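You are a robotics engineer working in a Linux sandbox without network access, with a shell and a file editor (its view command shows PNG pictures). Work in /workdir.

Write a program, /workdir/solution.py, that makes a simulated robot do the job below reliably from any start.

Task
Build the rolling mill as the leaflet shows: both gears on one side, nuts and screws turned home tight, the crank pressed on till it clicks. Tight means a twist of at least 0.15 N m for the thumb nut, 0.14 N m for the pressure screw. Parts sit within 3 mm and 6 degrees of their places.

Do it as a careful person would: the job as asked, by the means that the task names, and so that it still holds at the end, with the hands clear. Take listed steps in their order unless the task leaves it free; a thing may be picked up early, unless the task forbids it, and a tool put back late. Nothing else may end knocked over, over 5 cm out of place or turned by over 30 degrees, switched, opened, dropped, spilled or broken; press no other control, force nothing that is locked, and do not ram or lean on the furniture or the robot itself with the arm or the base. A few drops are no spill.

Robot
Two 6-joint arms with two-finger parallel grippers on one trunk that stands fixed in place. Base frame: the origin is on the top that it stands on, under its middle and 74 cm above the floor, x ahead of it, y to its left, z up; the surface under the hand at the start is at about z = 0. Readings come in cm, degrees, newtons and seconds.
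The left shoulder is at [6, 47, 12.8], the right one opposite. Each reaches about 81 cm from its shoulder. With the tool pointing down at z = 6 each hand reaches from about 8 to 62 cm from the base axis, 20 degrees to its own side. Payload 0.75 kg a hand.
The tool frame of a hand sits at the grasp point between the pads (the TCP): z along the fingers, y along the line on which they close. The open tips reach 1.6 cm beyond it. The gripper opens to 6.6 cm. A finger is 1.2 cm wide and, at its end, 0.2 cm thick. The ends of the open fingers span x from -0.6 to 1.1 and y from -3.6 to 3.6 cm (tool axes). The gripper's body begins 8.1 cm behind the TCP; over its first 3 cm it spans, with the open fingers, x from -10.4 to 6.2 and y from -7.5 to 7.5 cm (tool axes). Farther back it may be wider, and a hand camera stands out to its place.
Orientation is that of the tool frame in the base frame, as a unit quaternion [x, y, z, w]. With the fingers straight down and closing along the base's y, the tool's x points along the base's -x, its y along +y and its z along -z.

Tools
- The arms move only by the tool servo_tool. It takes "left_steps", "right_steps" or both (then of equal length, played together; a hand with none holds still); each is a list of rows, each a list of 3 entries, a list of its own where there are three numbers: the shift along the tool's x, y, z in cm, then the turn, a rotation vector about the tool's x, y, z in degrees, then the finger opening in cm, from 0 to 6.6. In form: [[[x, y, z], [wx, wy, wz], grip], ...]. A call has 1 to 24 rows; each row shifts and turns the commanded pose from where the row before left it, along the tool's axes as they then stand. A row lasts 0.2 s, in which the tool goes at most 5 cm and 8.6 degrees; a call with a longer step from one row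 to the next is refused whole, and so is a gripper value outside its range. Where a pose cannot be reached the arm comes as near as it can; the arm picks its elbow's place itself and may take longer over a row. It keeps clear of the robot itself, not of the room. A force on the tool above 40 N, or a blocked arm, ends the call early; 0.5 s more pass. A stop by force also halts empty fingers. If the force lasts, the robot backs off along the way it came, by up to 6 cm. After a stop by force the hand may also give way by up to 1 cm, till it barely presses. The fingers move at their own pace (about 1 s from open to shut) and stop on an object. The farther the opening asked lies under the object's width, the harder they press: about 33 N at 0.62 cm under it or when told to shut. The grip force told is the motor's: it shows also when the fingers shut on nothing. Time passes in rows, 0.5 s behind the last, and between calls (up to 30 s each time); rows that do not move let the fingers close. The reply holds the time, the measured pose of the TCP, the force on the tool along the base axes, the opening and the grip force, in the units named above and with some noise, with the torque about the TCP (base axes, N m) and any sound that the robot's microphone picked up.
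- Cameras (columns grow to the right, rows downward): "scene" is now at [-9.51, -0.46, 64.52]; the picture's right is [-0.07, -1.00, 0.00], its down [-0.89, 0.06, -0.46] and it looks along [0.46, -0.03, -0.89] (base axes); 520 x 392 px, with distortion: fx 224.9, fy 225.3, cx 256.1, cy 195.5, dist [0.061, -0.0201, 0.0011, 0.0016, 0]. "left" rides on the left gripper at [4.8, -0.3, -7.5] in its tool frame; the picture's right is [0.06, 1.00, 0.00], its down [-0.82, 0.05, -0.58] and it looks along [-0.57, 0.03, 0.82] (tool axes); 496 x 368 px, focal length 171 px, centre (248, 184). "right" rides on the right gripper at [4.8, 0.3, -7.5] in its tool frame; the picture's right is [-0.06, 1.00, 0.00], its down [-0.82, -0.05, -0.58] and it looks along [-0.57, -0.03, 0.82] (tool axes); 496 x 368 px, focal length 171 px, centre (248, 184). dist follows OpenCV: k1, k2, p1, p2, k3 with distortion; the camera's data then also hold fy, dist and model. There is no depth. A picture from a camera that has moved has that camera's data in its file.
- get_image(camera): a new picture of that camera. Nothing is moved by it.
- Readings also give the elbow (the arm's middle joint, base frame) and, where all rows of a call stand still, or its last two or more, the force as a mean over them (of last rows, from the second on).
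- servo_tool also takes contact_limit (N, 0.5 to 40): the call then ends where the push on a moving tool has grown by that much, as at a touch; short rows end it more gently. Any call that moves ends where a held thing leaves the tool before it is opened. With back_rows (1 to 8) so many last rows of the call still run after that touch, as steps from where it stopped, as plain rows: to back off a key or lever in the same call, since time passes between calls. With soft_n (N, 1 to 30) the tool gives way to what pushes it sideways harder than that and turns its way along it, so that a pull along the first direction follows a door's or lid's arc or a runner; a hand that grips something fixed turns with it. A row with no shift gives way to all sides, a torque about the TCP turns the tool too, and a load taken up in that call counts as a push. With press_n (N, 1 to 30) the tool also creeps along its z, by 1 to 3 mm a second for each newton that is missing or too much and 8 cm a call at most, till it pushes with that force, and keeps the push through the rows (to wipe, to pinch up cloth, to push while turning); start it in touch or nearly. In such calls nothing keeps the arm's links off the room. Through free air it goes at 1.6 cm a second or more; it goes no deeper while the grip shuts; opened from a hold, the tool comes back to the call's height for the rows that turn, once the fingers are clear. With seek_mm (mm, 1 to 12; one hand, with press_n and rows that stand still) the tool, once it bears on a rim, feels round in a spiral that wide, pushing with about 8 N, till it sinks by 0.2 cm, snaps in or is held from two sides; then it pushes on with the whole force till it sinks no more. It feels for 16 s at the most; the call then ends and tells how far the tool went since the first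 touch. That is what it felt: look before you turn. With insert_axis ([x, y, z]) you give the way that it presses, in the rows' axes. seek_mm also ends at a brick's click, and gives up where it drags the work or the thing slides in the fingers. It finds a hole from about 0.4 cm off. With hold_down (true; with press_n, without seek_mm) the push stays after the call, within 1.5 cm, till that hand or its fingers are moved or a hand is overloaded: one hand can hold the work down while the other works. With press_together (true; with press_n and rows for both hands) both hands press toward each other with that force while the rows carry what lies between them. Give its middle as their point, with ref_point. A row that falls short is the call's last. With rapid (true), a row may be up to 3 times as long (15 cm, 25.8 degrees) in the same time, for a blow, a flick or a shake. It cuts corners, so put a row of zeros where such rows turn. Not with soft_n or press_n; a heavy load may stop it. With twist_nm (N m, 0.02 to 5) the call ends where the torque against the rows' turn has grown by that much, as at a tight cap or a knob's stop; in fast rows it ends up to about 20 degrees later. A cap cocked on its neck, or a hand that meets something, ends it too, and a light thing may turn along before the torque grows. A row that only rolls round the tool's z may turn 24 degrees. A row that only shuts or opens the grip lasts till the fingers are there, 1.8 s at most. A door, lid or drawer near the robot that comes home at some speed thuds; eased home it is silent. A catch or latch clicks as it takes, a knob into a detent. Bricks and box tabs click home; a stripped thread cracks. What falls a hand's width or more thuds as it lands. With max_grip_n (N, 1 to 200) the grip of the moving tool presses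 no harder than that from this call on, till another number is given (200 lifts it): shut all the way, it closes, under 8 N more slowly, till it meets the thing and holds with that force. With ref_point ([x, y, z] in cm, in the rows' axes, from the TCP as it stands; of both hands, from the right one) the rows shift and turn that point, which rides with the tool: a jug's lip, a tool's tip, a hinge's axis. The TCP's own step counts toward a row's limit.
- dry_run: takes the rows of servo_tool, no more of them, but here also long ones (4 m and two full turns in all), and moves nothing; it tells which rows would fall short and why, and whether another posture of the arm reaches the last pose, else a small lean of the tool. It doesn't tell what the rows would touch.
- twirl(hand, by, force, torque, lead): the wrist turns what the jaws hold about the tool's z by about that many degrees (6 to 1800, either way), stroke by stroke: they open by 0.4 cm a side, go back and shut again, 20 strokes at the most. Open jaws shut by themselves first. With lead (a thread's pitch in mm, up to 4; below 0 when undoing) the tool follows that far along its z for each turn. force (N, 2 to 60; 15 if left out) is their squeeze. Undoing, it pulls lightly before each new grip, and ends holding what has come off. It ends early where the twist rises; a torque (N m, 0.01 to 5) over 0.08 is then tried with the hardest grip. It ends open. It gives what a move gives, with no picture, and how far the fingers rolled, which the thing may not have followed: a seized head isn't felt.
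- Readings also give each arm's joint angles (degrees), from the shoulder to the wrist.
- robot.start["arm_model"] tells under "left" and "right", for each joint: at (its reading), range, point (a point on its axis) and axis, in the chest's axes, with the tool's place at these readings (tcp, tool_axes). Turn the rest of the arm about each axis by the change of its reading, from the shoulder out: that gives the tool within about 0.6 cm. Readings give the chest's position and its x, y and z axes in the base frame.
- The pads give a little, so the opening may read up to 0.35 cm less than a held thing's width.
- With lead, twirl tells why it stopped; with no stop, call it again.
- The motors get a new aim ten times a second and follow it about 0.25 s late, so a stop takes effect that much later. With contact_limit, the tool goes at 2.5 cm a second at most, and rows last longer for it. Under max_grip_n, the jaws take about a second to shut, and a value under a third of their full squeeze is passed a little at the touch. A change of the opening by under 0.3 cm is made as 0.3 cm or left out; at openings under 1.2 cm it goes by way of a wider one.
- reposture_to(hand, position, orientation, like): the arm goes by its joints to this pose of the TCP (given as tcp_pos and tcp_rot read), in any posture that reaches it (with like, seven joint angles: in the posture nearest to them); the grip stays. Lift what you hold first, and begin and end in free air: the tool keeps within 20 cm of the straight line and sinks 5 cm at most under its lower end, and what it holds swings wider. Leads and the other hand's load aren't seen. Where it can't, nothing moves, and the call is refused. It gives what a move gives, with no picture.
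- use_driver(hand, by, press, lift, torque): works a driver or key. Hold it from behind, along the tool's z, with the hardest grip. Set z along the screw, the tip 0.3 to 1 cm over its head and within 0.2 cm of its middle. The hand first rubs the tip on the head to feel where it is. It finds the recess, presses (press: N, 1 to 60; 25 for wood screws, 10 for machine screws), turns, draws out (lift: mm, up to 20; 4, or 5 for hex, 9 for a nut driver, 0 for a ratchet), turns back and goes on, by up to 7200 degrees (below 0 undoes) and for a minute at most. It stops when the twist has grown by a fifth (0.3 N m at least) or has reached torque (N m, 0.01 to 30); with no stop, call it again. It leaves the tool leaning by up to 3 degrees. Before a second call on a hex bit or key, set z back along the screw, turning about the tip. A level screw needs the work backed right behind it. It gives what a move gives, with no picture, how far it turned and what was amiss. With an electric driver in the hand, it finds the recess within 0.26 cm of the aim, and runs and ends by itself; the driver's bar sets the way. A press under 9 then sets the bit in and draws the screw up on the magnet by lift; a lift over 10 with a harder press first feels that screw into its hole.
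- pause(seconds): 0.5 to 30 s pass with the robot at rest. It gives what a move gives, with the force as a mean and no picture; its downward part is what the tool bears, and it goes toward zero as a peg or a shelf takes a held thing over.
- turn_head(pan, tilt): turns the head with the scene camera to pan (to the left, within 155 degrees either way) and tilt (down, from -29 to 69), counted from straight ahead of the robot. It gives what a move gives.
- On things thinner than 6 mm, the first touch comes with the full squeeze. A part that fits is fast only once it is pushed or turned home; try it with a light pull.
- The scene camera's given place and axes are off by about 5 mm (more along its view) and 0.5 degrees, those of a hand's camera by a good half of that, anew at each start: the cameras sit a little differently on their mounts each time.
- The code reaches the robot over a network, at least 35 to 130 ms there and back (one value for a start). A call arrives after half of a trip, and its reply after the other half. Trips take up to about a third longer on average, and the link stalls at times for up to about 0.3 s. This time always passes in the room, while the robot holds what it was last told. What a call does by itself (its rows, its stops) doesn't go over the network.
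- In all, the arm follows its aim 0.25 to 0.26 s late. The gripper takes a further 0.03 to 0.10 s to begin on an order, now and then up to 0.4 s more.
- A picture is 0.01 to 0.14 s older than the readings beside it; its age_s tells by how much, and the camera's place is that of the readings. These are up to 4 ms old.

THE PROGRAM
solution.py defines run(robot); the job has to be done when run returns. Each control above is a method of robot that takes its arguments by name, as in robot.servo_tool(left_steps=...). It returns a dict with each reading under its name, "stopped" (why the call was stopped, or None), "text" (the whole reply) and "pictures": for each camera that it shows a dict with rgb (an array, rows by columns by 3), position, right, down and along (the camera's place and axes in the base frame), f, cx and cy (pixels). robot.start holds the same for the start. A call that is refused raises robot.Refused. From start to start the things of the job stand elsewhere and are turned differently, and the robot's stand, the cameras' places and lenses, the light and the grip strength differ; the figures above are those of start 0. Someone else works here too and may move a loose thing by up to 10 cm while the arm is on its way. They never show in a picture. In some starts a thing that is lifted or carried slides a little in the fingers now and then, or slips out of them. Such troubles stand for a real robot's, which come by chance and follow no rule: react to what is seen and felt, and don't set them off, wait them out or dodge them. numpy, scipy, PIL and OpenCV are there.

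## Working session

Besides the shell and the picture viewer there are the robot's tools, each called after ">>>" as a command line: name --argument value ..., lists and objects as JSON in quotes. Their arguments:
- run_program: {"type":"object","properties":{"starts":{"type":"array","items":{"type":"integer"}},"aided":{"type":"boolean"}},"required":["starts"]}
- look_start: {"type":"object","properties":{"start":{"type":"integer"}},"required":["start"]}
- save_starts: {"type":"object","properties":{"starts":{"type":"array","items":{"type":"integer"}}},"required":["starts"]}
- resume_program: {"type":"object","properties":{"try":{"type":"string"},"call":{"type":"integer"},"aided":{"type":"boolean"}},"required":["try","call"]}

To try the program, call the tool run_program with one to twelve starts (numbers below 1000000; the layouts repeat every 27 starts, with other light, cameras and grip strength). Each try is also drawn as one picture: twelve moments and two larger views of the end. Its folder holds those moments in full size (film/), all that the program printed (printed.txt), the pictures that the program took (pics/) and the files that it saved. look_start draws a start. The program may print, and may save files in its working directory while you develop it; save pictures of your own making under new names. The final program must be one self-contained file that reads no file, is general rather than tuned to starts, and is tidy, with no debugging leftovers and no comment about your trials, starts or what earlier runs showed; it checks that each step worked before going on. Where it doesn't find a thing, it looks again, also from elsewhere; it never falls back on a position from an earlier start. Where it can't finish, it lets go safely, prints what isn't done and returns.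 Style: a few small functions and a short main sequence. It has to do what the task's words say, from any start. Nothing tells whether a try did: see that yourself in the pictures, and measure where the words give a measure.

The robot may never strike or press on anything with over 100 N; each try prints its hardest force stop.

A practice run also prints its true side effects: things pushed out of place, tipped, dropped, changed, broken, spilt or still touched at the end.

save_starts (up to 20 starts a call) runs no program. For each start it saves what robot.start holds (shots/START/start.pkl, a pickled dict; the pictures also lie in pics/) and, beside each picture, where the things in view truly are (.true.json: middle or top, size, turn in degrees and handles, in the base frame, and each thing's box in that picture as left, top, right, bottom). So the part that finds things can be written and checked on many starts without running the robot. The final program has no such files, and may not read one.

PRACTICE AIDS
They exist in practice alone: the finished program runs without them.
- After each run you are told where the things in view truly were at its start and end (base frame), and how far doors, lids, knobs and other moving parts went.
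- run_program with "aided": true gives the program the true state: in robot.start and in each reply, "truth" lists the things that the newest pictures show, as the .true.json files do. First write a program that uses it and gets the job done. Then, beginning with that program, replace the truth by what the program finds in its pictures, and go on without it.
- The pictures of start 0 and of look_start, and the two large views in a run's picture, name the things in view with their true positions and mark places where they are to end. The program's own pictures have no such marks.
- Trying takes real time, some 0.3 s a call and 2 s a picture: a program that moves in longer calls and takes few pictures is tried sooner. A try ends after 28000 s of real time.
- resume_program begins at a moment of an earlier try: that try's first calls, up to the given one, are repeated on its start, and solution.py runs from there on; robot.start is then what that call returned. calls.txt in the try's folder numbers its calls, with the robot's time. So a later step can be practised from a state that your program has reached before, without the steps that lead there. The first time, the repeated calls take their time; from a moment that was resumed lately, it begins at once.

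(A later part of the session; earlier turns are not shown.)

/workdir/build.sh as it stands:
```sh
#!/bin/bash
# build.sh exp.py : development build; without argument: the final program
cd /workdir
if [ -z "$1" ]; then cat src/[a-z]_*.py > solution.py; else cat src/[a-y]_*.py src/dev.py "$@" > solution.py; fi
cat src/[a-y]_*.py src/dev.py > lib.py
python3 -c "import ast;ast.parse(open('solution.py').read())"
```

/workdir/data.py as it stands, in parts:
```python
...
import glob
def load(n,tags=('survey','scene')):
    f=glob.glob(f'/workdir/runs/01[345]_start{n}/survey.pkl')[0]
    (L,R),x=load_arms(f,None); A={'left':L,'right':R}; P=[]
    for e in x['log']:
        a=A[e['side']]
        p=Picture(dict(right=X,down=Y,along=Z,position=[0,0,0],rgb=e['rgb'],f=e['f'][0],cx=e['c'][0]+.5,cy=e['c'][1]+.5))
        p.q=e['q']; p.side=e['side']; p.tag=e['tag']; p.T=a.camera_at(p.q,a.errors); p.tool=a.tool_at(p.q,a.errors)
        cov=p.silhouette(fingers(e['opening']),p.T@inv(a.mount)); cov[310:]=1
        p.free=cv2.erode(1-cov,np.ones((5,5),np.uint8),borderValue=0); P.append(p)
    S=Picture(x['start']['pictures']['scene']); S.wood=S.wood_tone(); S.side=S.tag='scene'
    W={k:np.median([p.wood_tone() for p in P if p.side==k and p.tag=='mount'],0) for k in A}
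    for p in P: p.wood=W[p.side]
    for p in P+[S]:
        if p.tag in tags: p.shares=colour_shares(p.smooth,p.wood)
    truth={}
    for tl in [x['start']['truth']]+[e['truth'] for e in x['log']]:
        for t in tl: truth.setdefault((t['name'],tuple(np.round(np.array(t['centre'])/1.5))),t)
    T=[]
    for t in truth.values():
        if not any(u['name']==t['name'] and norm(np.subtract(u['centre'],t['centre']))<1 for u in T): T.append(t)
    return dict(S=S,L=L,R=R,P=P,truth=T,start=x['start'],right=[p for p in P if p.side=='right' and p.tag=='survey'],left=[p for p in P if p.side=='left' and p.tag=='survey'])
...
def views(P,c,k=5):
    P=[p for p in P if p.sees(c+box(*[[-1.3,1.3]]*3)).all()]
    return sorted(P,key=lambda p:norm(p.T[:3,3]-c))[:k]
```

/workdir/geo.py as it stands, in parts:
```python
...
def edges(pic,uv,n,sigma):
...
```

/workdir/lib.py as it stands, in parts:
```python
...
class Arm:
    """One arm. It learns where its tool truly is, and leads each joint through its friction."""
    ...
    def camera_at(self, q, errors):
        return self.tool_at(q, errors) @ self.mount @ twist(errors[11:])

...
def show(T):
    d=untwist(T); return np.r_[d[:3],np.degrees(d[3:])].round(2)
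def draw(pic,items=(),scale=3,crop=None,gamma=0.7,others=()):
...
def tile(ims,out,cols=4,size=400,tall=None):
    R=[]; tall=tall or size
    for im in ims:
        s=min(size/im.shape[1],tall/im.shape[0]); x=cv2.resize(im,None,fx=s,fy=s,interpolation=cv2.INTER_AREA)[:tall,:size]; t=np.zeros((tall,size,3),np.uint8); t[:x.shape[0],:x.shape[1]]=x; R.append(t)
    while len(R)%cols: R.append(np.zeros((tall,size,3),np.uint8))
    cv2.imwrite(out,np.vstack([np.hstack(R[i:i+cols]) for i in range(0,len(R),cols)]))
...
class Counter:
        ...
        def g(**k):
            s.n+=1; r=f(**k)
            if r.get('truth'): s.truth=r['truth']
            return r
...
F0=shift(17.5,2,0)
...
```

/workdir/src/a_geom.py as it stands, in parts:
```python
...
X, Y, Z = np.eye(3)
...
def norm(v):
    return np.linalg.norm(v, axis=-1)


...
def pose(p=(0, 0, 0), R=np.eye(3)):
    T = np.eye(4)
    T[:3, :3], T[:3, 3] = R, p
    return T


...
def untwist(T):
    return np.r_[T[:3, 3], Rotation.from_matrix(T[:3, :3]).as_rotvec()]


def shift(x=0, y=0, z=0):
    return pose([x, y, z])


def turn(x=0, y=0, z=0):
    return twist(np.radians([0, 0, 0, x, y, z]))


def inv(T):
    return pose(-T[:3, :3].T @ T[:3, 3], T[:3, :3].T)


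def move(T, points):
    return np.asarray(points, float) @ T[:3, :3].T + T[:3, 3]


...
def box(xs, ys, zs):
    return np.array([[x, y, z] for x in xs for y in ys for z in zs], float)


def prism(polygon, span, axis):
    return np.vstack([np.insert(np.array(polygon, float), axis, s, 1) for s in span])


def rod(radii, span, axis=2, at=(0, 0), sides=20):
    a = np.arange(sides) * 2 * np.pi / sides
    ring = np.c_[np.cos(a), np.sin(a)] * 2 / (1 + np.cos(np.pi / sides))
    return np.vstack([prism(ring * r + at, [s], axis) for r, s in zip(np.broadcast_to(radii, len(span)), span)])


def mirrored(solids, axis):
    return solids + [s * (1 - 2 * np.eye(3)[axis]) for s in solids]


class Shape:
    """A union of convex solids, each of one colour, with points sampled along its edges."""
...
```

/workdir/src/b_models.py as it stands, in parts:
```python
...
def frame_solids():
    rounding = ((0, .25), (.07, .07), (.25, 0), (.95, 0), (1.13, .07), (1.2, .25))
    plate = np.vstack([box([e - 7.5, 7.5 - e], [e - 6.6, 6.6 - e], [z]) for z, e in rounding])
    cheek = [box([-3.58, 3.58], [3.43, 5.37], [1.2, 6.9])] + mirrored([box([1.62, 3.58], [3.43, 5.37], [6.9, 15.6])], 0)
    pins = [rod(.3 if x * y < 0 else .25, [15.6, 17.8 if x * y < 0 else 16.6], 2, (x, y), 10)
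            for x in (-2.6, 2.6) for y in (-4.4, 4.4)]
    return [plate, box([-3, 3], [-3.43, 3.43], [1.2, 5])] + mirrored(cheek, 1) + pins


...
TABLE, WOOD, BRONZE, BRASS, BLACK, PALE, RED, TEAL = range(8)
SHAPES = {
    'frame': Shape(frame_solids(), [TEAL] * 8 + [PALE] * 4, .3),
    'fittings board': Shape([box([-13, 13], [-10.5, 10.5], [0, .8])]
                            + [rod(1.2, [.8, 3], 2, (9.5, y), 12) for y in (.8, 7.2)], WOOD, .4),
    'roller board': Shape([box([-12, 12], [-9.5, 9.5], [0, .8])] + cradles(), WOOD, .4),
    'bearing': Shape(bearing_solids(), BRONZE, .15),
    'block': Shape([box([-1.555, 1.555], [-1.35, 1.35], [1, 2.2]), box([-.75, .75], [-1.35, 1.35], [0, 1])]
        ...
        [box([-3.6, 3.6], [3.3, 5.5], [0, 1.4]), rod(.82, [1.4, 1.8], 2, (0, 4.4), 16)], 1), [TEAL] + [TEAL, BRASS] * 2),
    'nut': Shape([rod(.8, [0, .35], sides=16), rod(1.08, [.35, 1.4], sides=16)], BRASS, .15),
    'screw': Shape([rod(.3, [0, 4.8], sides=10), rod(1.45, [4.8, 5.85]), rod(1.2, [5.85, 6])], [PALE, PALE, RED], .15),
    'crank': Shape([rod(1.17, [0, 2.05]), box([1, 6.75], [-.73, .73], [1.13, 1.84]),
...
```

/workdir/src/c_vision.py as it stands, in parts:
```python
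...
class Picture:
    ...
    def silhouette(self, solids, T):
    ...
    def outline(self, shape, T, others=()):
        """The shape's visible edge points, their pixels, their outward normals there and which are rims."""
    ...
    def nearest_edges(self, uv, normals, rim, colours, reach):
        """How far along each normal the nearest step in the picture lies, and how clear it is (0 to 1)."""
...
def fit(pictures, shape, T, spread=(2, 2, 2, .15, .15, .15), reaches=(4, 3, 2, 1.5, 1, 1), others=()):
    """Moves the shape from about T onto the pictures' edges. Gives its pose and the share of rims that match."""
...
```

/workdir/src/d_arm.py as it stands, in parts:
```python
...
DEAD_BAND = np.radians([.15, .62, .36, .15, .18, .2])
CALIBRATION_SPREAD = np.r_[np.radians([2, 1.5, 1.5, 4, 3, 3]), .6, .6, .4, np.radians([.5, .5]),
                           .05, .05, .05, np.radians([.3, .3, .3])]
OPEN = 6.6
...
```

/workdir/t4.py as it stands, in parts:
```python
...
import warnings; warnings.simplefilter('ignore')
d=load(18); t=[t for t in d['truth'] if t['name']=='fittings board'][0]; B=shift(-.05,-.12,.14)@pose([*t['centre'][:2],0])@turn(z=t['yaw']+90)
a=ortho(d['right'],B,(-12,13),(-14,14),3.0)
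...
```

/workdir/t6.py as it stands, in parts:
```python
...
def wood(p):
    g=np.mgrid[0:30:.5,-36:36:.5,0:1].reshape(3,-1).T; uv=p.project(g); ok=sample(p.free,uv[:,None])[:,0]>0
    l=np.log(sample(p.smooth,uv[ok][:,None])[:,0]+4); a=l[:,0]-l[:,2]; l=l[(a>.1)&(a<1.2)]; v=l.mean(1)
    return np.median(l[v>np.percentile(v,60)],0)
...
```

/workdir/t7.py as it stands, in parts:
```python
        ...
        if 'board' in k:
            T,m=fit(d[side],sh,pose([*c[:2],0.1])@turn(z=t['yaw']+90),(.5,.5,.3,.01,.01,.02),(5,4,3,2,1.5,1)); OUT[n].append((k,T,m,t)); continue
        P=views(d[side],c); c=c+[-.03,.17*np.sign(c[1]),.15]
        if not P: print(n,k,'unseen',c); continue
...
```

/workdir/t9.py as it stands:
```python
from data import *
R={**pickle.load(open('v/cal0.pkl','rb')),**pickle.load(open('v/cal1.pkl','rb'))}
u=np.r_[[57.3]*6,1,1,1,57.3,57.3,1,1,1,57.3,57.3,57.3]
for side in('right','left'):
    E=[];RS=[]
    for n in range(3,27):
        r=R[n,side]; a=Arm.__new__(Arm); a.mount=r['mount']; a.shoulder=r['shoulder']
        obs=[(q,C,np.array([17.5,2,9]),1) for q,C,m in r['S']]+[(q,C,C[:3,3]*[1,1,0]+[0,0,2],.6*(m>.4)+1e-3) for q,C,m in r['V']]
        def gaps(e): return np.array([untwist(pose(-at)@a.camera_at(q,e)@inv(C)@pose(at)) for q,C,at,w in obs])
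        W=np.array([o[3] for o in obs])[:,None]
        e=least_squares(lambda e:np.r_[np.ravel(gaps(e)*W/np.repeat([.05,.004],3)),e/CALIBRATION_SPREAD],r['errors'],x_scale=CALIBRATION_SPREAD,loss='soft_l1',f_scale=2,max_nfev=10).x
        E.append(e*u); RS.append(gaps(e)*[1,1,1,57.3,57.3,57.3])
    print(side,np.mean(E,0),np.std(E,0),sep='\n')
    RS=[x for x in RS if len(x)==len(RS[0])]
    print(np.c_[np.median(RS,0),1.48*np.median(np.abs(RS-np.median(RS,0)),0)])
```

```bash
cd /workdir; cat > t10.py <<'EOF'
from data import *
R={**pickle.load(open('v/cal0.pkl','rb')),**pickle.load(open('v/cal1.pkl','rb'))}
SP=np.r_[np.radians([1,.5,.5,3,2,2.5]),.6,.3,.1,np.radians([.2,.2]),.04,.04,.04,np.radians([.15,.15,.15])]
G={};ERR={}
for n in range(27):
  d=None
  for side in('right','left'):
    r=R[n,side]; a=Arm.__new__(Arm); a.mount=r['mount']; a.shoulder=r['shoulder']
    obs=[(q,C,np.array([17.5,2,9]),.5 if i<3 else 1) for i,(q,C,m) in enumerate(r['S'])]+[(q,C,C[:3,3]*[1,1,0]+[0,0,2],.6*(m>.4)+1e-3) for q,C,m in r['V']]
    def gaps(e): return np.array([untwist(pose(-at)@a.camera_at(q,e)@inv(C)@pose(at)) for q,C,at,w in obs])
    W=np.array([o[3] for o in obs])[:,None]
    e=least_squares(lambda e:np.r_[np.ravel(gaps(e)*W/np.repeat([.05,.004],3)),e/SP],r['errors'],x_scale=SP,loss='soft_l1',f_scale=2,max_nfev=10).x; ERR[n,side]=e
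    if n%2: continue
    d=d or load(n,('frame',))
    for i,p in enumerate([p for p in d['P'] if p.side==side and p.tag=='frame'][:3]):
        p.T=a.camera_at(p.q,e); sh=SHAPES['frame']
        pp,uv,nn,rim=p.outline(sh,F0); g,c=p.nearest_edges(uv,nn,rim,sh.colours,1.5)
        for k in np.flatnonzero(c>.5):
            j=np.argmin(norm(sh.edges[:,0]-pp[k])); t=np.abs(sh.edges[j,1]); key=pp[k]*[1,a.shoulder[1]/47,1]; key[0]=abs(key[0]); key=tuple('-' if t[m]>.9 else round(key[m],1) for m in range(3))
            G.setdefault(key,[]).append(g[k]*((move(F0,pp[k])-p.T[:3,3])@p.T[:3,2])/171)
pickle.dump(ERR,open('v/err.pkl','wb'))
for k,v in sorted(G.items(),key=lambda kv:-len(kv[1]))[:40]: print(*k,'n',len(v),np.percentile(v,[25,50,75]).round(3))
d=load(2,('frame',)); P=[p for p in d['P'] if p.side=='right' and p.tag=='frame']; a=d['R']
for p in P: p.T=a.camera_at(p.q,ERR[2,'right'])
tile([draw(p,[('frame',F0)],4,True) for p in P[:3]],'v/a.png',3,620,800)
EOF
time python3 t10.py
```

```text
3.6 5.4 - n 7409 [-0.05 -0.02  0.02]
7.4 - 1.1 n 6509 [-0.    0.04  0.08]
1.6 5.4 - n 4592 [-0.04  0.    0.05]
- 6.5 0.1 n 4195 [-0.17 -0.14 -0.1 ]
- 6.5 1.1 n 4195 [-0.14 -0.07 -0.  ]
7.5 - 1.0 n 3368 [-0.04 -0.    0.04]
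1.6 -3.4 - n 3278 [-0.01  0.06  0.16]
1.6 3.4 - n 3082 [-0.14 -0.07 -0.01]
3.6 -3.4 - n 2973 [-0.05 -0.    0.04]
1.6 -5.4 - n 2830 [-0.19 -0.09 -0.03]
3.6 3.4 - n 1782 [-0.15 -0.09 -0.01]
- 5.4 1.2 n 1668 [-0.2  -0.15 -0.1 ]
1.6 - 6.9 n 1277 [-0.11 -0.06  0.  ]
1.6 - 15.6 n 1222 [-0.04  0.01  0.06]
3.6 -5.4 - n 1081 [-0.15 -0.09 -0.04]
- 5.4 15.6 n 1019 [-0.09 -0.06 -0.02]
- -3.4 5.0 n 1015 [0.04 0.09 0.14]
3.6 - 15.6 n 960 [-0.07 -0.03  0.02]
- 5.4 6.9 n 838 [-0.05 -0.    0.04]
- -6.5 1.1 n 701 [0.03 0.06 0.11]
- 3.4 15.6 n 659 [-0.04 -0.01  0.04]
- -3.4 6.9 n 605 [-0.04 -0.01  0.04]
- -5.4 6.9 n 565 [0.01 0.04 0.09]
- 3.4 6.9 n 501 [0.01 0.04 0.08]
3.0 - 5.0 n 480 [-0.03  0.05  0.18]
3.6 - 1.2 n 475 [-0.07 -0.04  0.01]
2.3 4.4 - n 386 [-0.14 -0.03  0.03]
7.5 6.6 - n 321 [-0.25 -0.21 -0.17]
- -3.4 15.6 n 299 [-0.1  -0.07 -0.03]
2.9 4.4 - n 243 [-0.1  -0.02  0.03]
2.8 4.6 - n 172 [-0.06  0.    0.05]
- -5.4 15.6 n 164 [-0.07 -0.01  0.05]
2.3 -4.4 - n 164 [-0.12 -0.02  0.06]
7.5 6.6 1.0 n 163 [-0.19 -0.12 -0.07]
7.5 6.6 0.2 n 162 [-0.34 -0.29 -0.24]
2.4 4.2 - n 143 [-0.09 -0.04  0.01]
2.9 -4.4 - n 141 [-0.13 -0.04  0.11]
2.4 - 16.6 n 134 [-0.1  -0.04  0.05]
2.4 - 15.6 n 114 [-0.09 -0.04  0.01]
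2.8 - 16.6 n 112 [-0.14 -0.06  0.  ]
real	0m18.554s
user	0m18.425s
sys	0m0.292s
```

View /workdir/v/a.png

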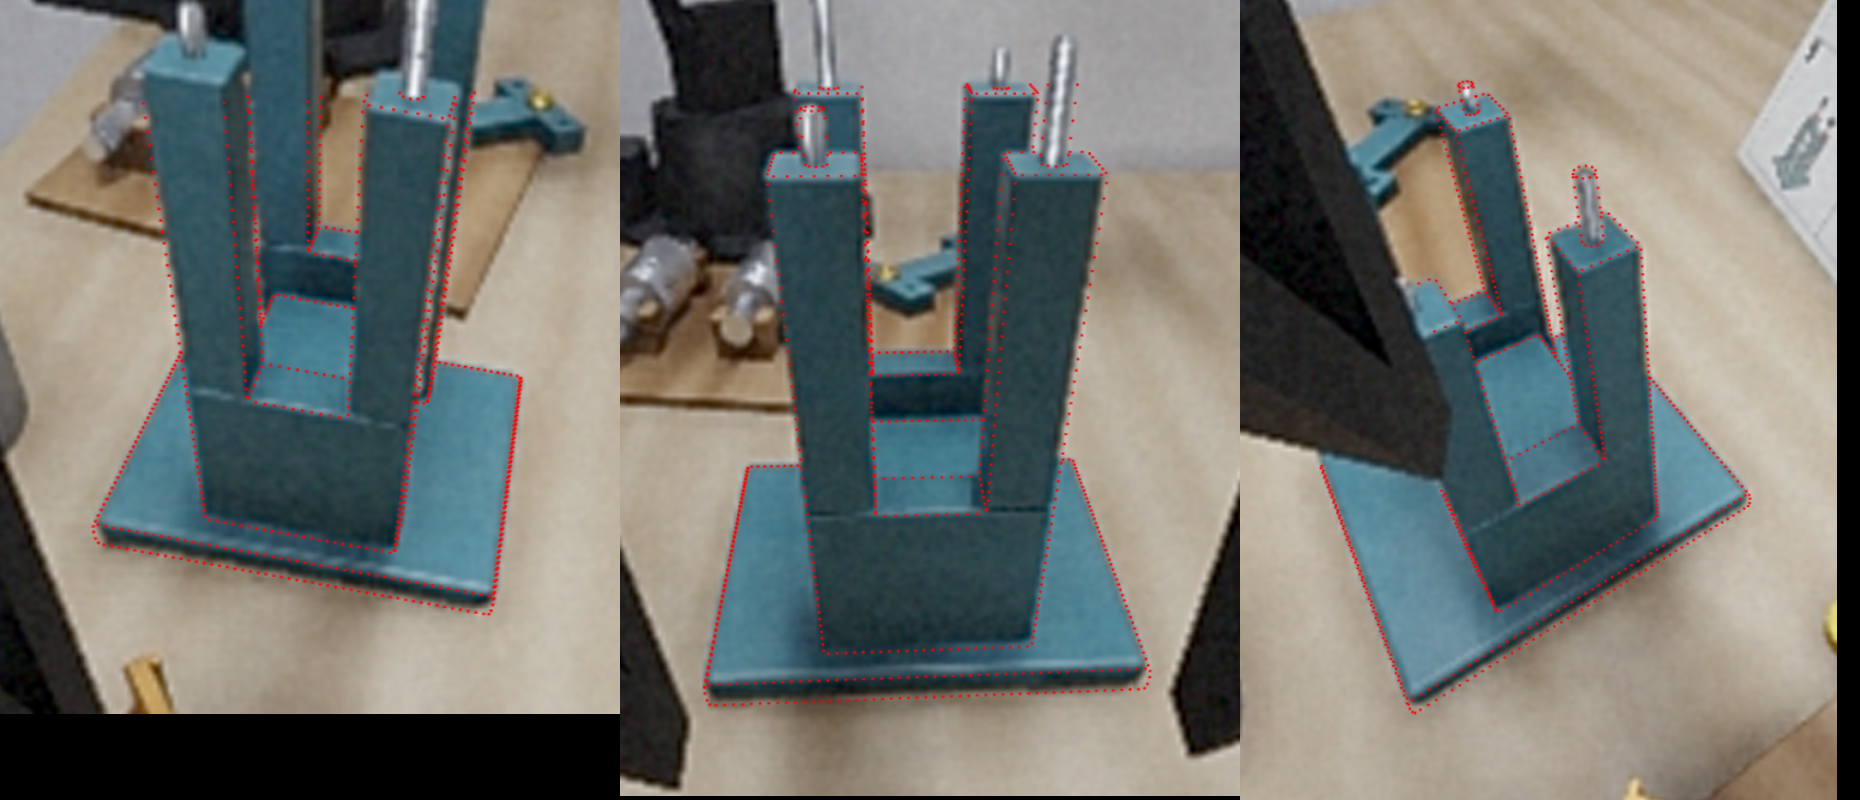

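```bash
cd /workdir; python3 - <<'EOF'
s=open('src/b_models.py').read()
s=s.replace("((0, .25), (.07, .07), (.25, 0), (.95, 0), (1.13, .07), (1.2, .25))","((0, .35), (.1, .1), (.35, 0), (1.05, 0), (1.3, .1), (1.4, .35))")
s=s.replace("[3.43, 5.37], [1.2, 6.9])","[3.43, 5.37], [1.4, 7])").replace("[6.9, 15.6]","[7, 15.6]").replace("[-3.43, 3.43], [1.2, 5]","[-3.43, 3.43], [1.4, 5]")
open('src/b_models.py','w').write(s)
s=open('src/d_arm.py').read()
s=s.replace("""np.r_[np.radians([2, 1.5, 1.5, 4, 3, 3]), .6, .6, .4, np.radians([.5, .5]),
                           .05, .05, .05, np.radians([.3, .3, .3])]""","""np.r_[np.radians([1.2, .5, .5, 3, 2, 2.5]), .8, .6, .1, np.radians([.2, .2]),
                           .04, .04, .04, np.radians([.15, .15, .15])]""")
open('src/d_arm.py','w').write(s)
EOF
./build.sh exp/common.py exp/e9.py; export OMP_NUM_THREADS=1 OPENBLAS_NUM_THREADS=1; (python3 t8.py 0 > v/o0 & python3 t8.py 1 > v/o1; wait); head -4 v/o0; python3 -c "
import pickle,numpy as np
np.set_printoptions(suppress=True,precision=2,linewidth=200)
R={**pickle.load(open('v/cal0.pkl','rb')),**pickle.load(open('v/cal1.pkl','rb'))}
u=np.r_[[57.3]*6,1,1,1,57.3,57.3,1,1,1,57.3,57.3,57.3]
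for s in('left','right'):
    E=np.array([v['errors'] for k,v in R.items() if k[1]==s])*u; print(s,E.mean(0),E.std(0),sep='\n')
"; python3 t9.py | head -10; python3 t10.py | head -26
```

```text
0 right [0.6  0.71 0.76 0.76 0.71 0.73] [0.05 0.09 0.04 0.51 0.18 0.19] 0.66
0 left [0.66 0.63 0.7  0.65 0.67 0.57] [0.05 0.19 0.07 0.45 0.19 0.42] 0.57
2 right [0.8  0.82 0.9  0.8  0.83 0.73] [0.04 0.06 0.06 0.41 0.13 0.13] 0.72
2 left [0.85 0.85 0.93 0.78 0.88 0.79] [0.05 0.06 0.05 0.38 0.1  0.05] 0.71
left
[-0.06  0.28 -0.12  0.12 -0.58  0.2  -0.21  0.16  0.11 -0.01 -0.03  0.    0.01 -0.02  0.07  0.01  0.  ]
[0.62 0.26 0.18 1.97 1.44 2.05 0.48 0.2  0.05 0.06 0.02 0.02 0.01 0.02 0.07 0.08 0.05]
right
[ 0.02 -0.07  0.05  0.03 -0.15  0.38 -0.03 -0.    0.11  0.04 -0.02 -0.01  0.   -0.03  0.02 -0.01  0.  ]
[0.79 0.22 0.16 2.45 1.72 2.05 0.55 0.21 0.05 0.07 0.02 0.03 0.02 0.02 0.08 0.11 0.05]
right
[-0.12 -0.   -0.2   0.26  0.29  0.24  0.01 -0.02  0.03 -0.01 -0.03  0.01 -0.02 -0.03 -0.01  0.01 -0.  ]
[0.76 0.23 0.18 2.38 1.6  2.11 0.54 0.17 0.03 0.06 0.02 0.05 0.03 0.03 0.09 0.1  0.06]
[[-0.01  0.01 -0.01  0.16 -0.19  0.1   0.04  0.11  0.04  0.22  0.13  0.23]
 [ 0.03  0.1  -0.02 -0.08 -0.05 -0.1   0.05  0.06  0.02  0.1   0.09  0.09]
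 [ 0.01  0.03 -0.04  0.37 -0.04  0.09  0.03  0.03  0.04  0.14  0.09  0.1 ]
 [-0.01 -0.01  0.02  0.02 -0.09 -0.03  0.02  0.02  0.02  0.05  0.06  0.09]
 [-0.01 -0.   -0.04  0.03  0.01  0.09  0.02  0.02  0.01  0.04  0.07  0.08]
 [ 0.03 -0.04  0.01  0.02  0.1  -0.    0.02  0.02  0.01  0.13  0.12  0.11]
 [-0.01 -0.    0.02  0.17  0.09 -0.01  0.02  0.03  0.05  0.16  0.1   0.15]
3.6 5.4 - n 7407 [-0.06 -0.02  0.02]
7.4 - 1.3 n 6349 [-0.02  0.04  0.07]
1.6 5.4 - n 4618 [-0.04  0.    0.05]
- 6.5 0.1 n 4113 [-0.16 -0.12 -0.09]
- 6.5 1.3 n 4105 [-0.06  0.02  0.09]
7.5 - 1.0 n 3481 [-0.04 -0.02  0.03]
1.6 -3.4 - n 3291 [-0.01  0.06  0.16]
1.6 3.4 - n 3083 [-0.14 -0.07 -0.02]
3.6 -3.4 - n 3013 [-0.05 -0.01  0.04]
1.6 -5.4 - n 2844 [-0.2  -0.09 -0.03]
3.6 3.4 - n 1776 [-0.15 -0.09 -0.01]
- 5.4 1.4 n 1592 [-0.1  -0.06 -0.03]
1.6 - 7.0 n 1279 [-0.1  -0.04  0.01]
1.6 - 15.6 n 1227 [-0.05  0.    0.06]
3.6 -5.4 - n 1082 [-0.15 -0.09 -0.04]
- 5.4 15.6 n 1022 [-0.07 -0.03  0.  ]
- -3.4 5.0 n 1015 [0.07 0.13 0.17]
3.6 - 15.6 n 971 [-0.05 -0.01  0.03]
- 5.4 7.0 n 838 [-0.07 -0.03  0.03]
- -6.5 1.3 n 676 [-0.05 -0.01  0.02]
- 3.4 15.6 n 661 [-0.02  0.02  0.07]
- -3.4 7.0 n 605 [-0.09 -0.06 -0.01]
- -5.4 7.0 n 566 [-0.04 -0.01  0.03]
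- 3.4 7.0 n 498 [-0.04 -0.01  0.03]
3.0 - 5.0 n 480 [-0.01  0.06  0.19]
3.6 - 1.4 n 476 [-0.07 -0.03  0.01]
```

```bash
cd /workdir; sed -i 's/\[-3.43, 3.43\], \[1.4, 5\]/[-3.43, 3.43], [1.4, 5.2]/' src/b_models.py; ./build.sh exp/common.py exp/e9.py; python3 - <<'EOF'
s=open('/workdir/data.py').read()
s=s.replace("def load(n,tags=('survey','scene')):","CAL={**pickle.load(open('/workdir/v/cal0.pkl','rb')),**pickle.load(open('/workdir/v/cal1.pkl','rb'))}; ERR=pickle.load(open('/workdir/v/err.pkl','rb'))\ndef load(n,tags=('survey','scene'),full=True):")
s=s.replace("P=[]\n    for e in x['log']:","P=[]\n    for k,a in A.items(): a.errors=ERR[n,k] if full else CAL[n,k]['errors']\n    for e in x['log']:")
s+="\ndef gt(): return {**pickle.load(open('/workdir/v/gt0.pkl','rb')),**pickle.load(open('/workdir/v/gt1.pkl','rb'))}\n"
open('/workdir/data.py','w').write(s)
s=open('/workdir/t7.py').read().replace("; c=c+[-.03,.17*np.sign(c[1]),.15]","").replace("0.1])@turn","0])@turn"); open('/workdir/t7.py','w').write(s)
EOF
cat > t11.py <<'EOF'
from data import *
import sys
GT=gt(); G={}; C={}
for n in range(27):
    d=load(n,('survey',))
    for k,T,m,t in GT[n]:
        if k not in sys.argv[1:] or m<.35: continue
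        sh=SHAPES[k]; c=move(T,sh.centre); C.setdefault(k,[]).append(T[:3,:3].T@(c-t['centre']))
        for p in views(d['left' if c[1]>0 else 'right'],c,4):
            pp,uv,nn,rim=p.outline(sh,T); g,cl=p.nearest_edges(uv,nn,rim,sh.colours,1.5)
            for i in np.flatnonzero(cl>.4):
                j=np.argmin(norm(sh.edges[:,0]-pp[i])); tt=np.abs(sh.edges[j,1]); ax=1 if 'roller' in k else 2
                if k in('nut','screw') or 'roller' in k:
                    r=norm(np.delete(pp[i],ax)); key=(k,round(r*10)/10,'side' if tt[ax]>.9 else round(pp[i][ax],2),'rim' if rim[i] else 'in')
                else: key=(k,)+tuple('-' if tt[m]>.9 else round(abs(pp[i][m]),2) for m in range(3))+('rim' if rim[i] else 'in',)
                G.setdefault(key,[]).append(g[i]*((move(T,pp[i])-p.T[:3,3])@p.T[:3,2])/171)
for k in C: print(k,'centre err (local)',np.median(C[k],0),np.std(C[k],0))
for k,v in sorted(G.items(),key=lambda kv:(kv[0][0],-len(kv[1]))):
    if len(v)>400: print(*k,'n',len(v),np.percentile(v,[25,50,75]).round(3))
EOF
export OMP_NUM_THREADS=1 OPENBLAS_NUM_THREADS=1; (python3 t7.py 0 > v/o0 & python3 t7.py 1 > v/o1; wait); python3 t11.py nut screw 'drive roller' block
```

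```text
block centre err (local) [-0.   -0.01  0.  ] [0.05 0.03 0.05]
nut centre err (local) [-0.    0.01  0.02] [0.04 0.04 0.07]
screw centre err (local) [-0.08  0.01 -0.06] [0.08 0.08 0.05]
drive roller centre err (local) [-0.02 -0.02  0.01] [0.05 0.04 0.05]
block - 1.35 2.2 rim n 5928 [-0.04 -0.02 -0.  ]
block - 1.35 2.2 in n 3616 [-0.03 -0.01  0.03]
block 1.56 - 2.2 rim n 3057 [-0.02  0.    0.03]
block 1.9 1.35 - rim n 2762 [-0.06 -0.04 -0.02]
block 1.9 1.07 - rim n 2369 [-0.04 -0.01  0.01]
block 1.56 - 2.2 in n 2180 [-0.04 -0.01  0.02]
block - 1.35 1.0 rim n 1990 [-0.06 -0.03 -0.  ]
block 1.56 - 1.0 rim n 1914 [-0.09 -0.03  0.01]
block - 1.35 0.0 rim n 1414 [-0.06 -0.03  0.01]
block 1.9 1.07 - in n 1270 [-0.15 -0.    0.05]
block 1.56 1.07 - rim n 1251 [-0.1   0.01  0.07]
block 0.75 1.35 - rim n 993 [-0.04 -0.02  0.01]
block 1.9 - 2.2 rim n 910 [-0.04 -0.02  0.01]
block - 1.07 2.2 in n 893 [-0.06  0.02  0.06]
block 1.9 1.35 - in n 805 [-0.01  0.02  0.06]
block 1.9 - 1.0 rim n 651 [-0.07 -0.03 -0.01]
block 1.9 - 2.2 in n 607 [-0.02  0.02  0.09]
block 0.75 1.35 - in n 601 [-0.02  0.03  0.1 ]
block - 1.07 2.2 rim n 590 [-0.01  0.01  0.04]
block - 1.07 1.0 rim n 470 [-0.05 -0.01  0.02]
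drive roller 1.7 side rim n 2915 [-0.03 -0.01  0.  ]
drive roller 0.8 side rim n 2607 [-0.08  0.    0.04]
drive roller 1.7 2.9 rim n 1258 [-0.03 -0.    0.02]
drive roller 1.7 -2.9 rim n 1147 [-0.08 -0.04 -0.  ]
drive roller 1.8 7.22 rim n 858 [-0.03  0.    0.03]
drive roller 1.8 6.08 rim n 841 [-0.03  0.01  0.03]
drive roller 1.8 6.08 in n 564 [0.02 0.05 0.09]
drive roller 0.7 6.08 rim n 517 [-0.04 -0.01  0.01]
drive roller 0.6 side rim n 508 [-0.06  0.    0.04]
drive roller 0.7 -6.17 rim n 494 [-0.01  0.02  0.07]
drive roller 1.8 side rim n 430 [-0.01  0.01  0.02]
drive roller 1.7 -2.9 in n 417 [-0.01  0.02  0.06]
nut 1.1 1.4 rim n 5398 [0.   0.03 0.05]
nut 1.1 0.35 rim n 4020 [-0.03  0.02  0.06]
nut 1.1 1.4 in n 3975 [0.   0.03 0.05]
nut 1.1 side rim n 2241 [-0.04  0.    0.04]
nut 0.8 0.0 rim n 440 [-0.04  0.01  0.06]
screw 0.3 side rim n 5448 [-0.1  -0.    0.07]
screw 1.2 6.0 rim n 4427 [-0.02  0.02  0.07]
screw 1.4 5.85 rim n 4345 [-0.07 -0.    0.05]
screw 1.4 4.8 rim n 4063 [-0.08 -0.    0.05]
screw 1.2 5.85 rim n 3406 [-0.03  0.03  0.1 ]
screw 1.2 6.0 in n 3390 [-0.04  0.03  0.08]
screw 1.4 5.85 in n 3316 [-0.02  0.01  0.06]
screw 1.5 side rim n 2074 [-0.1   0.    0.06]
screw 1.4 4.8 in n 782 [-0.02  0.03  0.06]
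screw 0.3 0.0 rim n 476 [-0.17 -0.07  0.02]
```

```bash
cd /workdir; sed -i "s/rod(.3, \[0, 4.8\], sides=10), rod(1.45, \[4.8, 5.85\]), rod(1.2, \[5.85, 6\])/rod(.3, [0, 4.72], sides=10), rod(1.45, [4.72, 5.8]), rod(1.22, [5.8, 5.97])/; s/rod(1.08, \[.35, 1.4\], sides=16)/rod(1.1, [.35, 1.41], sides=16)/" src/b_models.py; ./build.sh exp/common.py exp/e9.py
cat > t12.py <<'EOF'
from data import *
ims=[]
def leaf(top): return Shape([np.vstack([box([-9.65,-9.35],[-21,21],[0]),box([top-.3,top],[-21,21],[26.5])]),box([-9.4,9.65],[-21,21],[0,.2])],PALE,.7)
def base(s):
    return [move(shift(6,47*s)@turn(z=22.5),rod(11,[0,1.3],sides=8)),move(shift(6,47*s),rod(8,[1.3,7],sides=12)),move(shift(6,47*s),rod(6,[7,15],sides=12))]
RB=Shape(base(1)+base(-1)+[rod(5,[0,4]),rod(3,[4,50])],BLACK,.5)
for n in (14,9):
    d=load(n); t=[t for t in d['truth'] if 'leaflet' in t['name']][0]; T=pose([*t['centre'][:2],0])@turn(z=t['yaw']+90)
    S=d['S']; F,m=fit([S],SHAPES['frame'],F0,(1,1,1,.01,.01,.01)); S.T=F0@inv(F)@S.T
    ims.append(draw(S,[(leaf(0),T),(RB,pose())],2,(0,20,520,340)))
    for p in ([d['right'][i] for i in (8,6,10)] if n==14 else [d['right'][0],d['left'][3],d['left'][4]]): ims.append(draw(p,[(leaf(0),T),(RB,pose())],2))
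tile(ims,'v/a.png',3,660,490)
EOF
python3 t12.py
```

```text
(no output)
```

View /workdir/v/a.png

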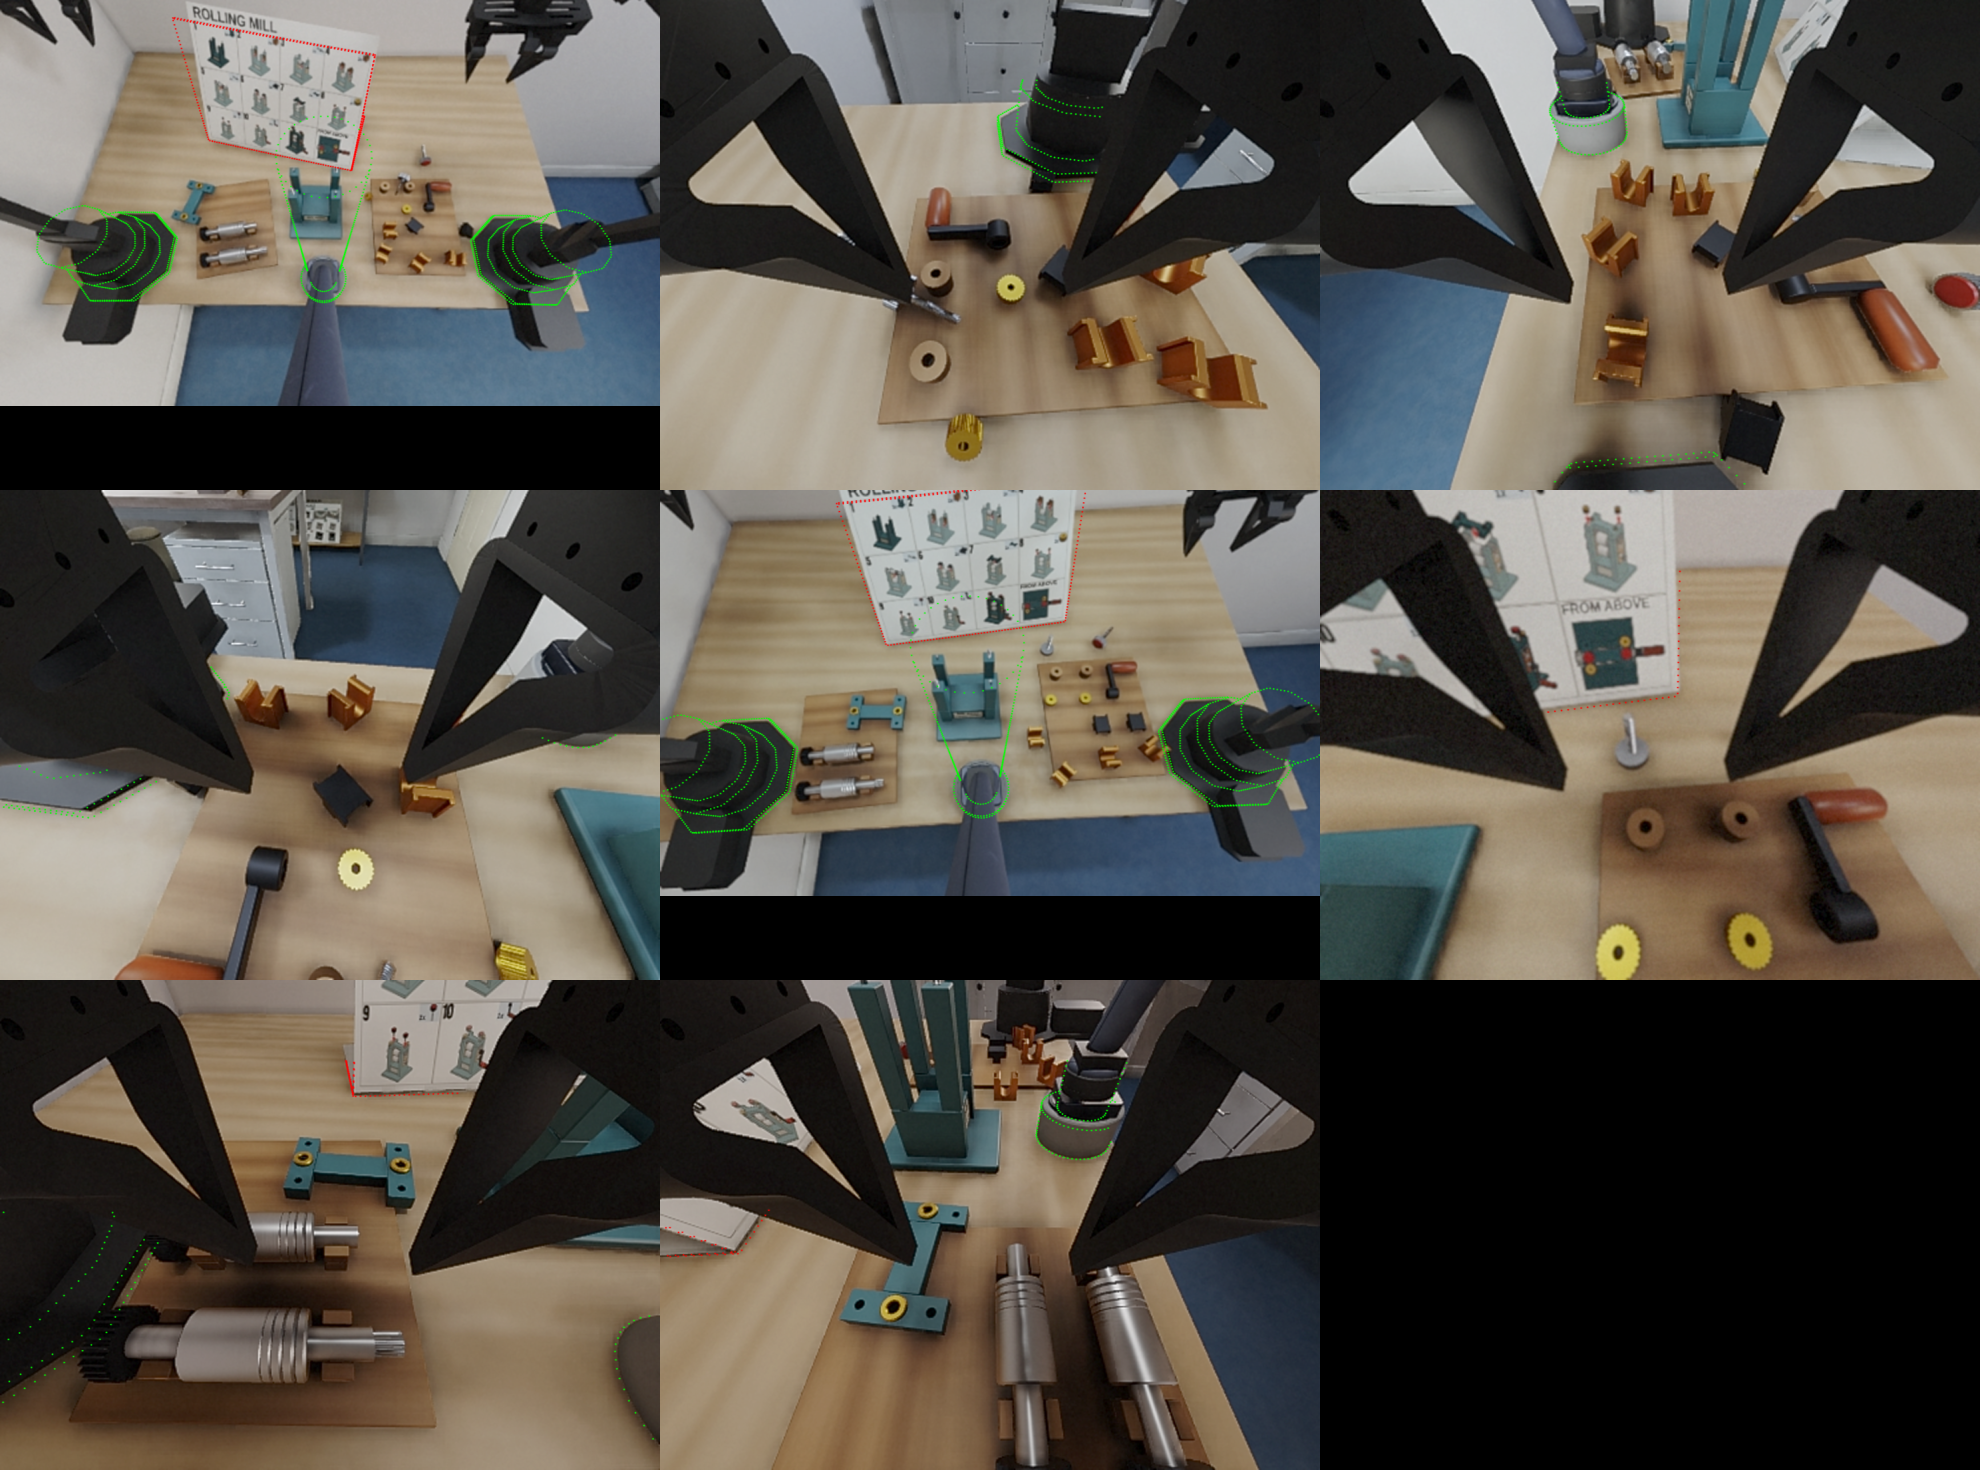

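```bash
cd /workdir; cat > t13.py <<'EOF'
from data import *
def leaf(top): return Shape([np.vstack([box([-9.65,-9.35],[-21,21],[0]),box([top-.3,top],[-21,21],[26.5])])],PALE,.7)
D=[]
for n in (14,9,2,6,16,24):
    d=load(n,()); t=[t for t in d['truth'] if 'leaflet' in t['name']][0]; T=pose([*t['centre'][:2],0])@turn(z=t['yaw']+90)
    S=d['S']; F,m=fit([S],SHAPES['frame'],F0,(1,1,1,.01,.01,.01)); S.T=F0@inv(F)@S.T; D.append((S,T)); print(show(inv(F0)@F),m)
for top in (4,5,6,7,8,9,9.65):
    r=[fit([S],leaf(top),T,(.3,.3,.01,.001,.001,.01),(3,2,1.5,1)) for S,T in D]; print(top,np.mean([m for T,m in r]).round(2))
EOF
python3 t13.py
```

```text
[-0.05  0.54 -0.1   0.32 -0.19  0.02] 0.6814815
[ 0.16 -0.16 -0.73 -0.3  -0.23 -0.14] 0.7338886
[-0.36 -0.18  0.83  0.56  0.21 -0.11] 0.80335826
[-0.75  0.05 -0.9   0.11  0.26  0.02] 0.8195136
[-0.62  0.18  0.53  0.14 -0.08  0.15] 0.7417892
[ 0.68 -0.51  0.13 -0.33 -0.6  -0.07] 0.75960183
4 0.65
5 0.86
6 0.6
7 0.55
8 0.59
9 0.59
9.65 0.56
```

```bash
cd /workdir; python3 - <<'EOF'
s=open('src/b_models.py').read()
s=s.replace("    'bearing': Shape(","""    'leaflet': Shape([prism([(-9.65, 0), (-9.35, 0), (5, 26.5), (4.7, 26.5)], [-21, 21], 1),
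                      box([-9.4, 9.65], [-21, 21], [0, .3])], PALE, .6),
    'robot': Shape([rod(5, [0, 4]), rod(3.6, [4, 40])] + mirrored(
        [move(shift(6, 47) @ turn(z=22.5), rod(11, [0, 1.3], sides=8)), rod([8, 8, 7], [1.3, 8, 17], 2, (6, 47), 12)], 1),
        BLACK, .5),
    'bearing': Shape(""")
open('src/b_models.py','w').write(s)
EOF
./build.sh exp/common.py exp/e9.py
cat > t14.py <<'EOF'
from data import *
GT=gt(); XS=[];YS=[];NS=[]
rng=np.random.default_rng(0)
for n in range(27):
    d=load(n,()); S=d['S']; F,m=fit([S],SHAPES['frame'],F0,(1,1,1,.01,.01,.01)); S.T=F0@inv(F)@S.T
    things=[(k,T) for k,T,m,t in GT[n] if 'board' not in k]+[('frame',F0)]
    boards=[(k,T) for k,T,m,t in GT[n] if 'board' in k]
    lf=[t for t in d['truth'] if 'leaflet' in t['name']]
    for p in d['P']+[S]:
        if p.tag=='mount': continue
        lab=np.full(p.free.shape,-1,np.int16)
        g=np.mgrid[-4:48:4,-38:38:4].reshape(2,-1).T
        lab[p.silhouette([box([x,x+4],[y,y+4],[0]) for x,y in g if (np.array([x+2,y+2,0])-p.T[:3,3])@p.T[:3,2]>4 and (lf or x<26)],pose())>0]=TABLE
        for k,T in boards:
            b=SHAPES[k].solids[0]; lo,hi=b.min(0),b.max(0); xs=np.linspace(lo[0],hi[0],7); ys=np.linspace(lo[1],hi[1],7)
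            cells=[box(xs[i:i+2],ys[j:j+2],[0,.8]) for i in range(6) for j in range(6)]
            lab[p.silhouette([c for c in cells if ((move(T,c)-p.T[:3,3])@p.T[:3,2]).min()>1],T)>0]=WOOD
        sol=[(move(T,s),c) for k,T in things for s,c in zip(SHAPES[k].solids,SHAPES[k].colours)]+[(move(T,s),WOOD) for k,T in boards for s in SHAPES[k].solids[1:]]
        if lf: t=lf[0]; sol=[(move(pose([*t['centre'][:2],0])@turn(z=t['yaw']+90),s),8) for s in SHAPES['leaflet'].solids]+sol
        rb=cv2.dilate(p.silhouette(SHAPES['robot'].solids,pose()),np.ones((15,15)))
        for s,c in sorted(sol,key=lambda sc:-norm(sc[0].mean(0)-p.T[:3,3])-100*(sc[1]==8)):
            z=(s-p.T[:3,3])@p.T[:3,2]
            if z.max()<.5: continue
            m=p.silhouette([s],pose())>0
            if z.min()<1: lab[m]=-1; continue
            if c!=8 and c!=WOOD and p is not S and norm(s.mean(0)-p.T[:3,3])>30: lab[cv2.dilate(m.astype(np.uint8),np.ones((3,3)))>0]=-1; continue
            e=cv2.erode(m.astype(np.uint8),np.array([[0,1,0],[1,1,1],[0,1,0]],np.uint8))>0
            lab[m&~e&(lab!=c)]=-1; lab[e]=c
        lab[(rb>0)&((lab<=WOOD)|(lab==8)|(p is S))]=-1; lab[cv2.erode(p.free,np.ones((9,9)))==0]=-1
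        if p is S:
            lum=np.log(p.smooth+4).mean(-1)-p.wood.mean(); lab[(lum<-.9)&((lab==TABLE)|(lab==8))]=-1
        l=np.log(p.smooth+4)
        lum=l.mean(-1)-p.wood.mean(); lab[(lab==8)&((lum<0)|(l[...,0]-l[...,2]>.5))]=-1
        for c,rate in enumerate([.006,.012,.04,.2,.06,.08,.15,.006,.004]):
            m=(lab==c)&(rng.random(lab.shape)<rate*(8 if p is S else 1))
            XS.append(np.c_[l[m],np.tile(p.wood,(m.sum(),1))]); YS.append(np.full(m.sum(),PALE if c==8 else c)); NS.append(np.full(m.sum(),n))
Xs,Ys,Ns=np.vstack(XS).astype(np.float32),np.concatenate(YS),np.concatenate(NS); np.savez('v/colours.npz',X=Xs,Y=Ys,N=Ns); print(np.bincount(Ys))
EOF
time python3 t14.py
cat > t15.py <<'EOF'
import numpy as np,sys
from scipy.optimize import minimize
np.set_printoptions(suppress=True,precision=2,linewidth=200)
D=np.load('v/colours.npz'); X,Y,N=D['X'],D['Y'],D['N']
k=np.random.default_rng(0).permutation(len(Y))[:150000]; X,Y,N=X[k],Y[k],N[k]
l=X[:,:3]-X[:,3:]; w=X[:,3:]
a,b,v=l[:,0]-l[:,2],l[:,0]-l[:,1],l.mean(1); A=(w[:,0]-w[:,2]-.4); V=w.mean(1)-4.8
prior=np.array([.3,.3,.07,.06,.08,.07,.05,.07]); wt=(prior/np.bincount(Y))[Y].astype(np.float32); wt/=wt.sum()
tr=N%3>0
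def report(name,z):
    z=z-z.max(1,keepdims=True); P=np.exp(z); P/=P.sum(1,keepdims=True); ll=-np.log(P[np.arange(len(Y)),Y]+1e-9)
    print(name,'train',np.average(ll[tr],weights=wt[tr]).round(3),'test',np.average(ll[~tr],weights=wt[~tr]).round(3)); print(np.array([P[~tr&(Y==c)].mean(0) for c in range(8)]))
def softloss(z,y,w):
    z=z-z.max(1,keepdims=True); P=np.exp(z); P/=P.sum(1,keepdims=True); L=-(w*np.log(P[np.arange(len(y)),y]+1e-12)).sum(); P[np.arange(len(y)),y]-=1; return L,P*w[:,None]
F=np.c_[a*0+1,a,b,v,a*a,b*b,v*v,a*b,a*v,b*v,A,V,A*a,A*v].astype(np.float32)
def f(p):
    W=p.reshape(-1,8).astype(np.float32); L,G=softloss(F[tr]@W,Y[tr],wt[tr]); return L+2e-6*(p**2).sum(),(F[tr].T@G).ravel().astype(float)+4e-6*p
if sys.argv[1]=='q':
    p=minimize(f,np.zeros(F.shape[1]*8),jac=True,method='L-BFGS-B',options=dict(maxiter=400)).x; report('quad',F@p.reshape(-1,8))
else:
    H=10; F=np.c_[a*0+1,a,3*b-a,v,3*A,3*V].astype(np.float32); n1=6*H
    if sys.argv[1]=='all': tr=N>=0; tr[:5000]=False
    def g(p):
        p=p.astype(np.float32); W1=p[:n1].reshape(6,H); W2=p[n1:].reshape(H,8); h=np.tanh(F[tr]@W1); L,G=softloss(h@W2,Y[tr],wt[tr])
        return float(L+2e-5*(p**2).sum()),(np.r_[(F[tr].T@((G@W2.T)*(1-h*h))).ravel(),(h.T@G).ravel()]+4e-5*p).astype(float)
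    p=minimize(g,np.random.default_rng(0).normal(size=n1+H*8)*.5,jac=True,method='L-BFGS-B',options=dict(maxiter=700)).x
    W1=p[:n1].reshape(6,H).round(2); W2=p[n1:].reshape(H,8).round(1); report('mlp',np.tanh(F@W1)@W2); np.savez('v/mlp.npz',W1=W1,W2=W2)
EOF
export OMP_NUM_THREADS=1 OPENBLAS_NUM_THREADS=1; time (python3 t15.py q > v/o0 & python3 t15.py m > v/o1; wait); cat v/o0 v/o1
```

```text
[148419 226465  57560  67747  65722 147816  63126  29556]
quad train 0.283 test 0.279
[[0.85 0.11 0.   0.01 0.   0.02 0.   0.  ]
 [0.07 0.86 0.02 0.01 0.02 0.02 0.01 0.  ]
 [0.   0.09 0.83 0.03 0.   0.   0.04 0.  ]
 [0.03 0.02 0.05 0.88 0.02 0.   0.   0.  ]
 [0.   0.09 0.   0.01 0.84 0.04 0.   0.01]
 [0.1  0.08 0.   0.   0.04 0.75 0.   0.02]
 [0.   0.06 0.07 0.   0.   0.01 0.85 0.  ]
 [0.02 0.   0.   0.   0.02 0.02 0.   0.94]]
mlp train 0.21 test 0.226
[[0.9  0.08 0.   0.   0.   0.01 0.   0.  ]
 [0.03 0.9  0.02 0.01 0.02 0.02 0.   0.  ]
 [0.01 0.09 0.82 0.03 0.   0.   0.04 0.  ]
 [0.01 0.03 0.04 0.88 0.03 0.   0.   0.01]
 [0.01 0.09 0.   0.01 0.83 0.05 0.   0.01]
 [0.06 0.08 0.   0.   0.05 0.79 0.   0.01]
 [0.   0.02 0.07 0.   0.   0.01 0.89 0.  ]
 [0.01 0.   0.   0.01 0.01 0.01 0.   0.96]]
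real	0m38.933s
user	0m38.715s
sys	0m0.262s

real	0m17.442s
user	0m25.584s
sys	0m0.176s
```

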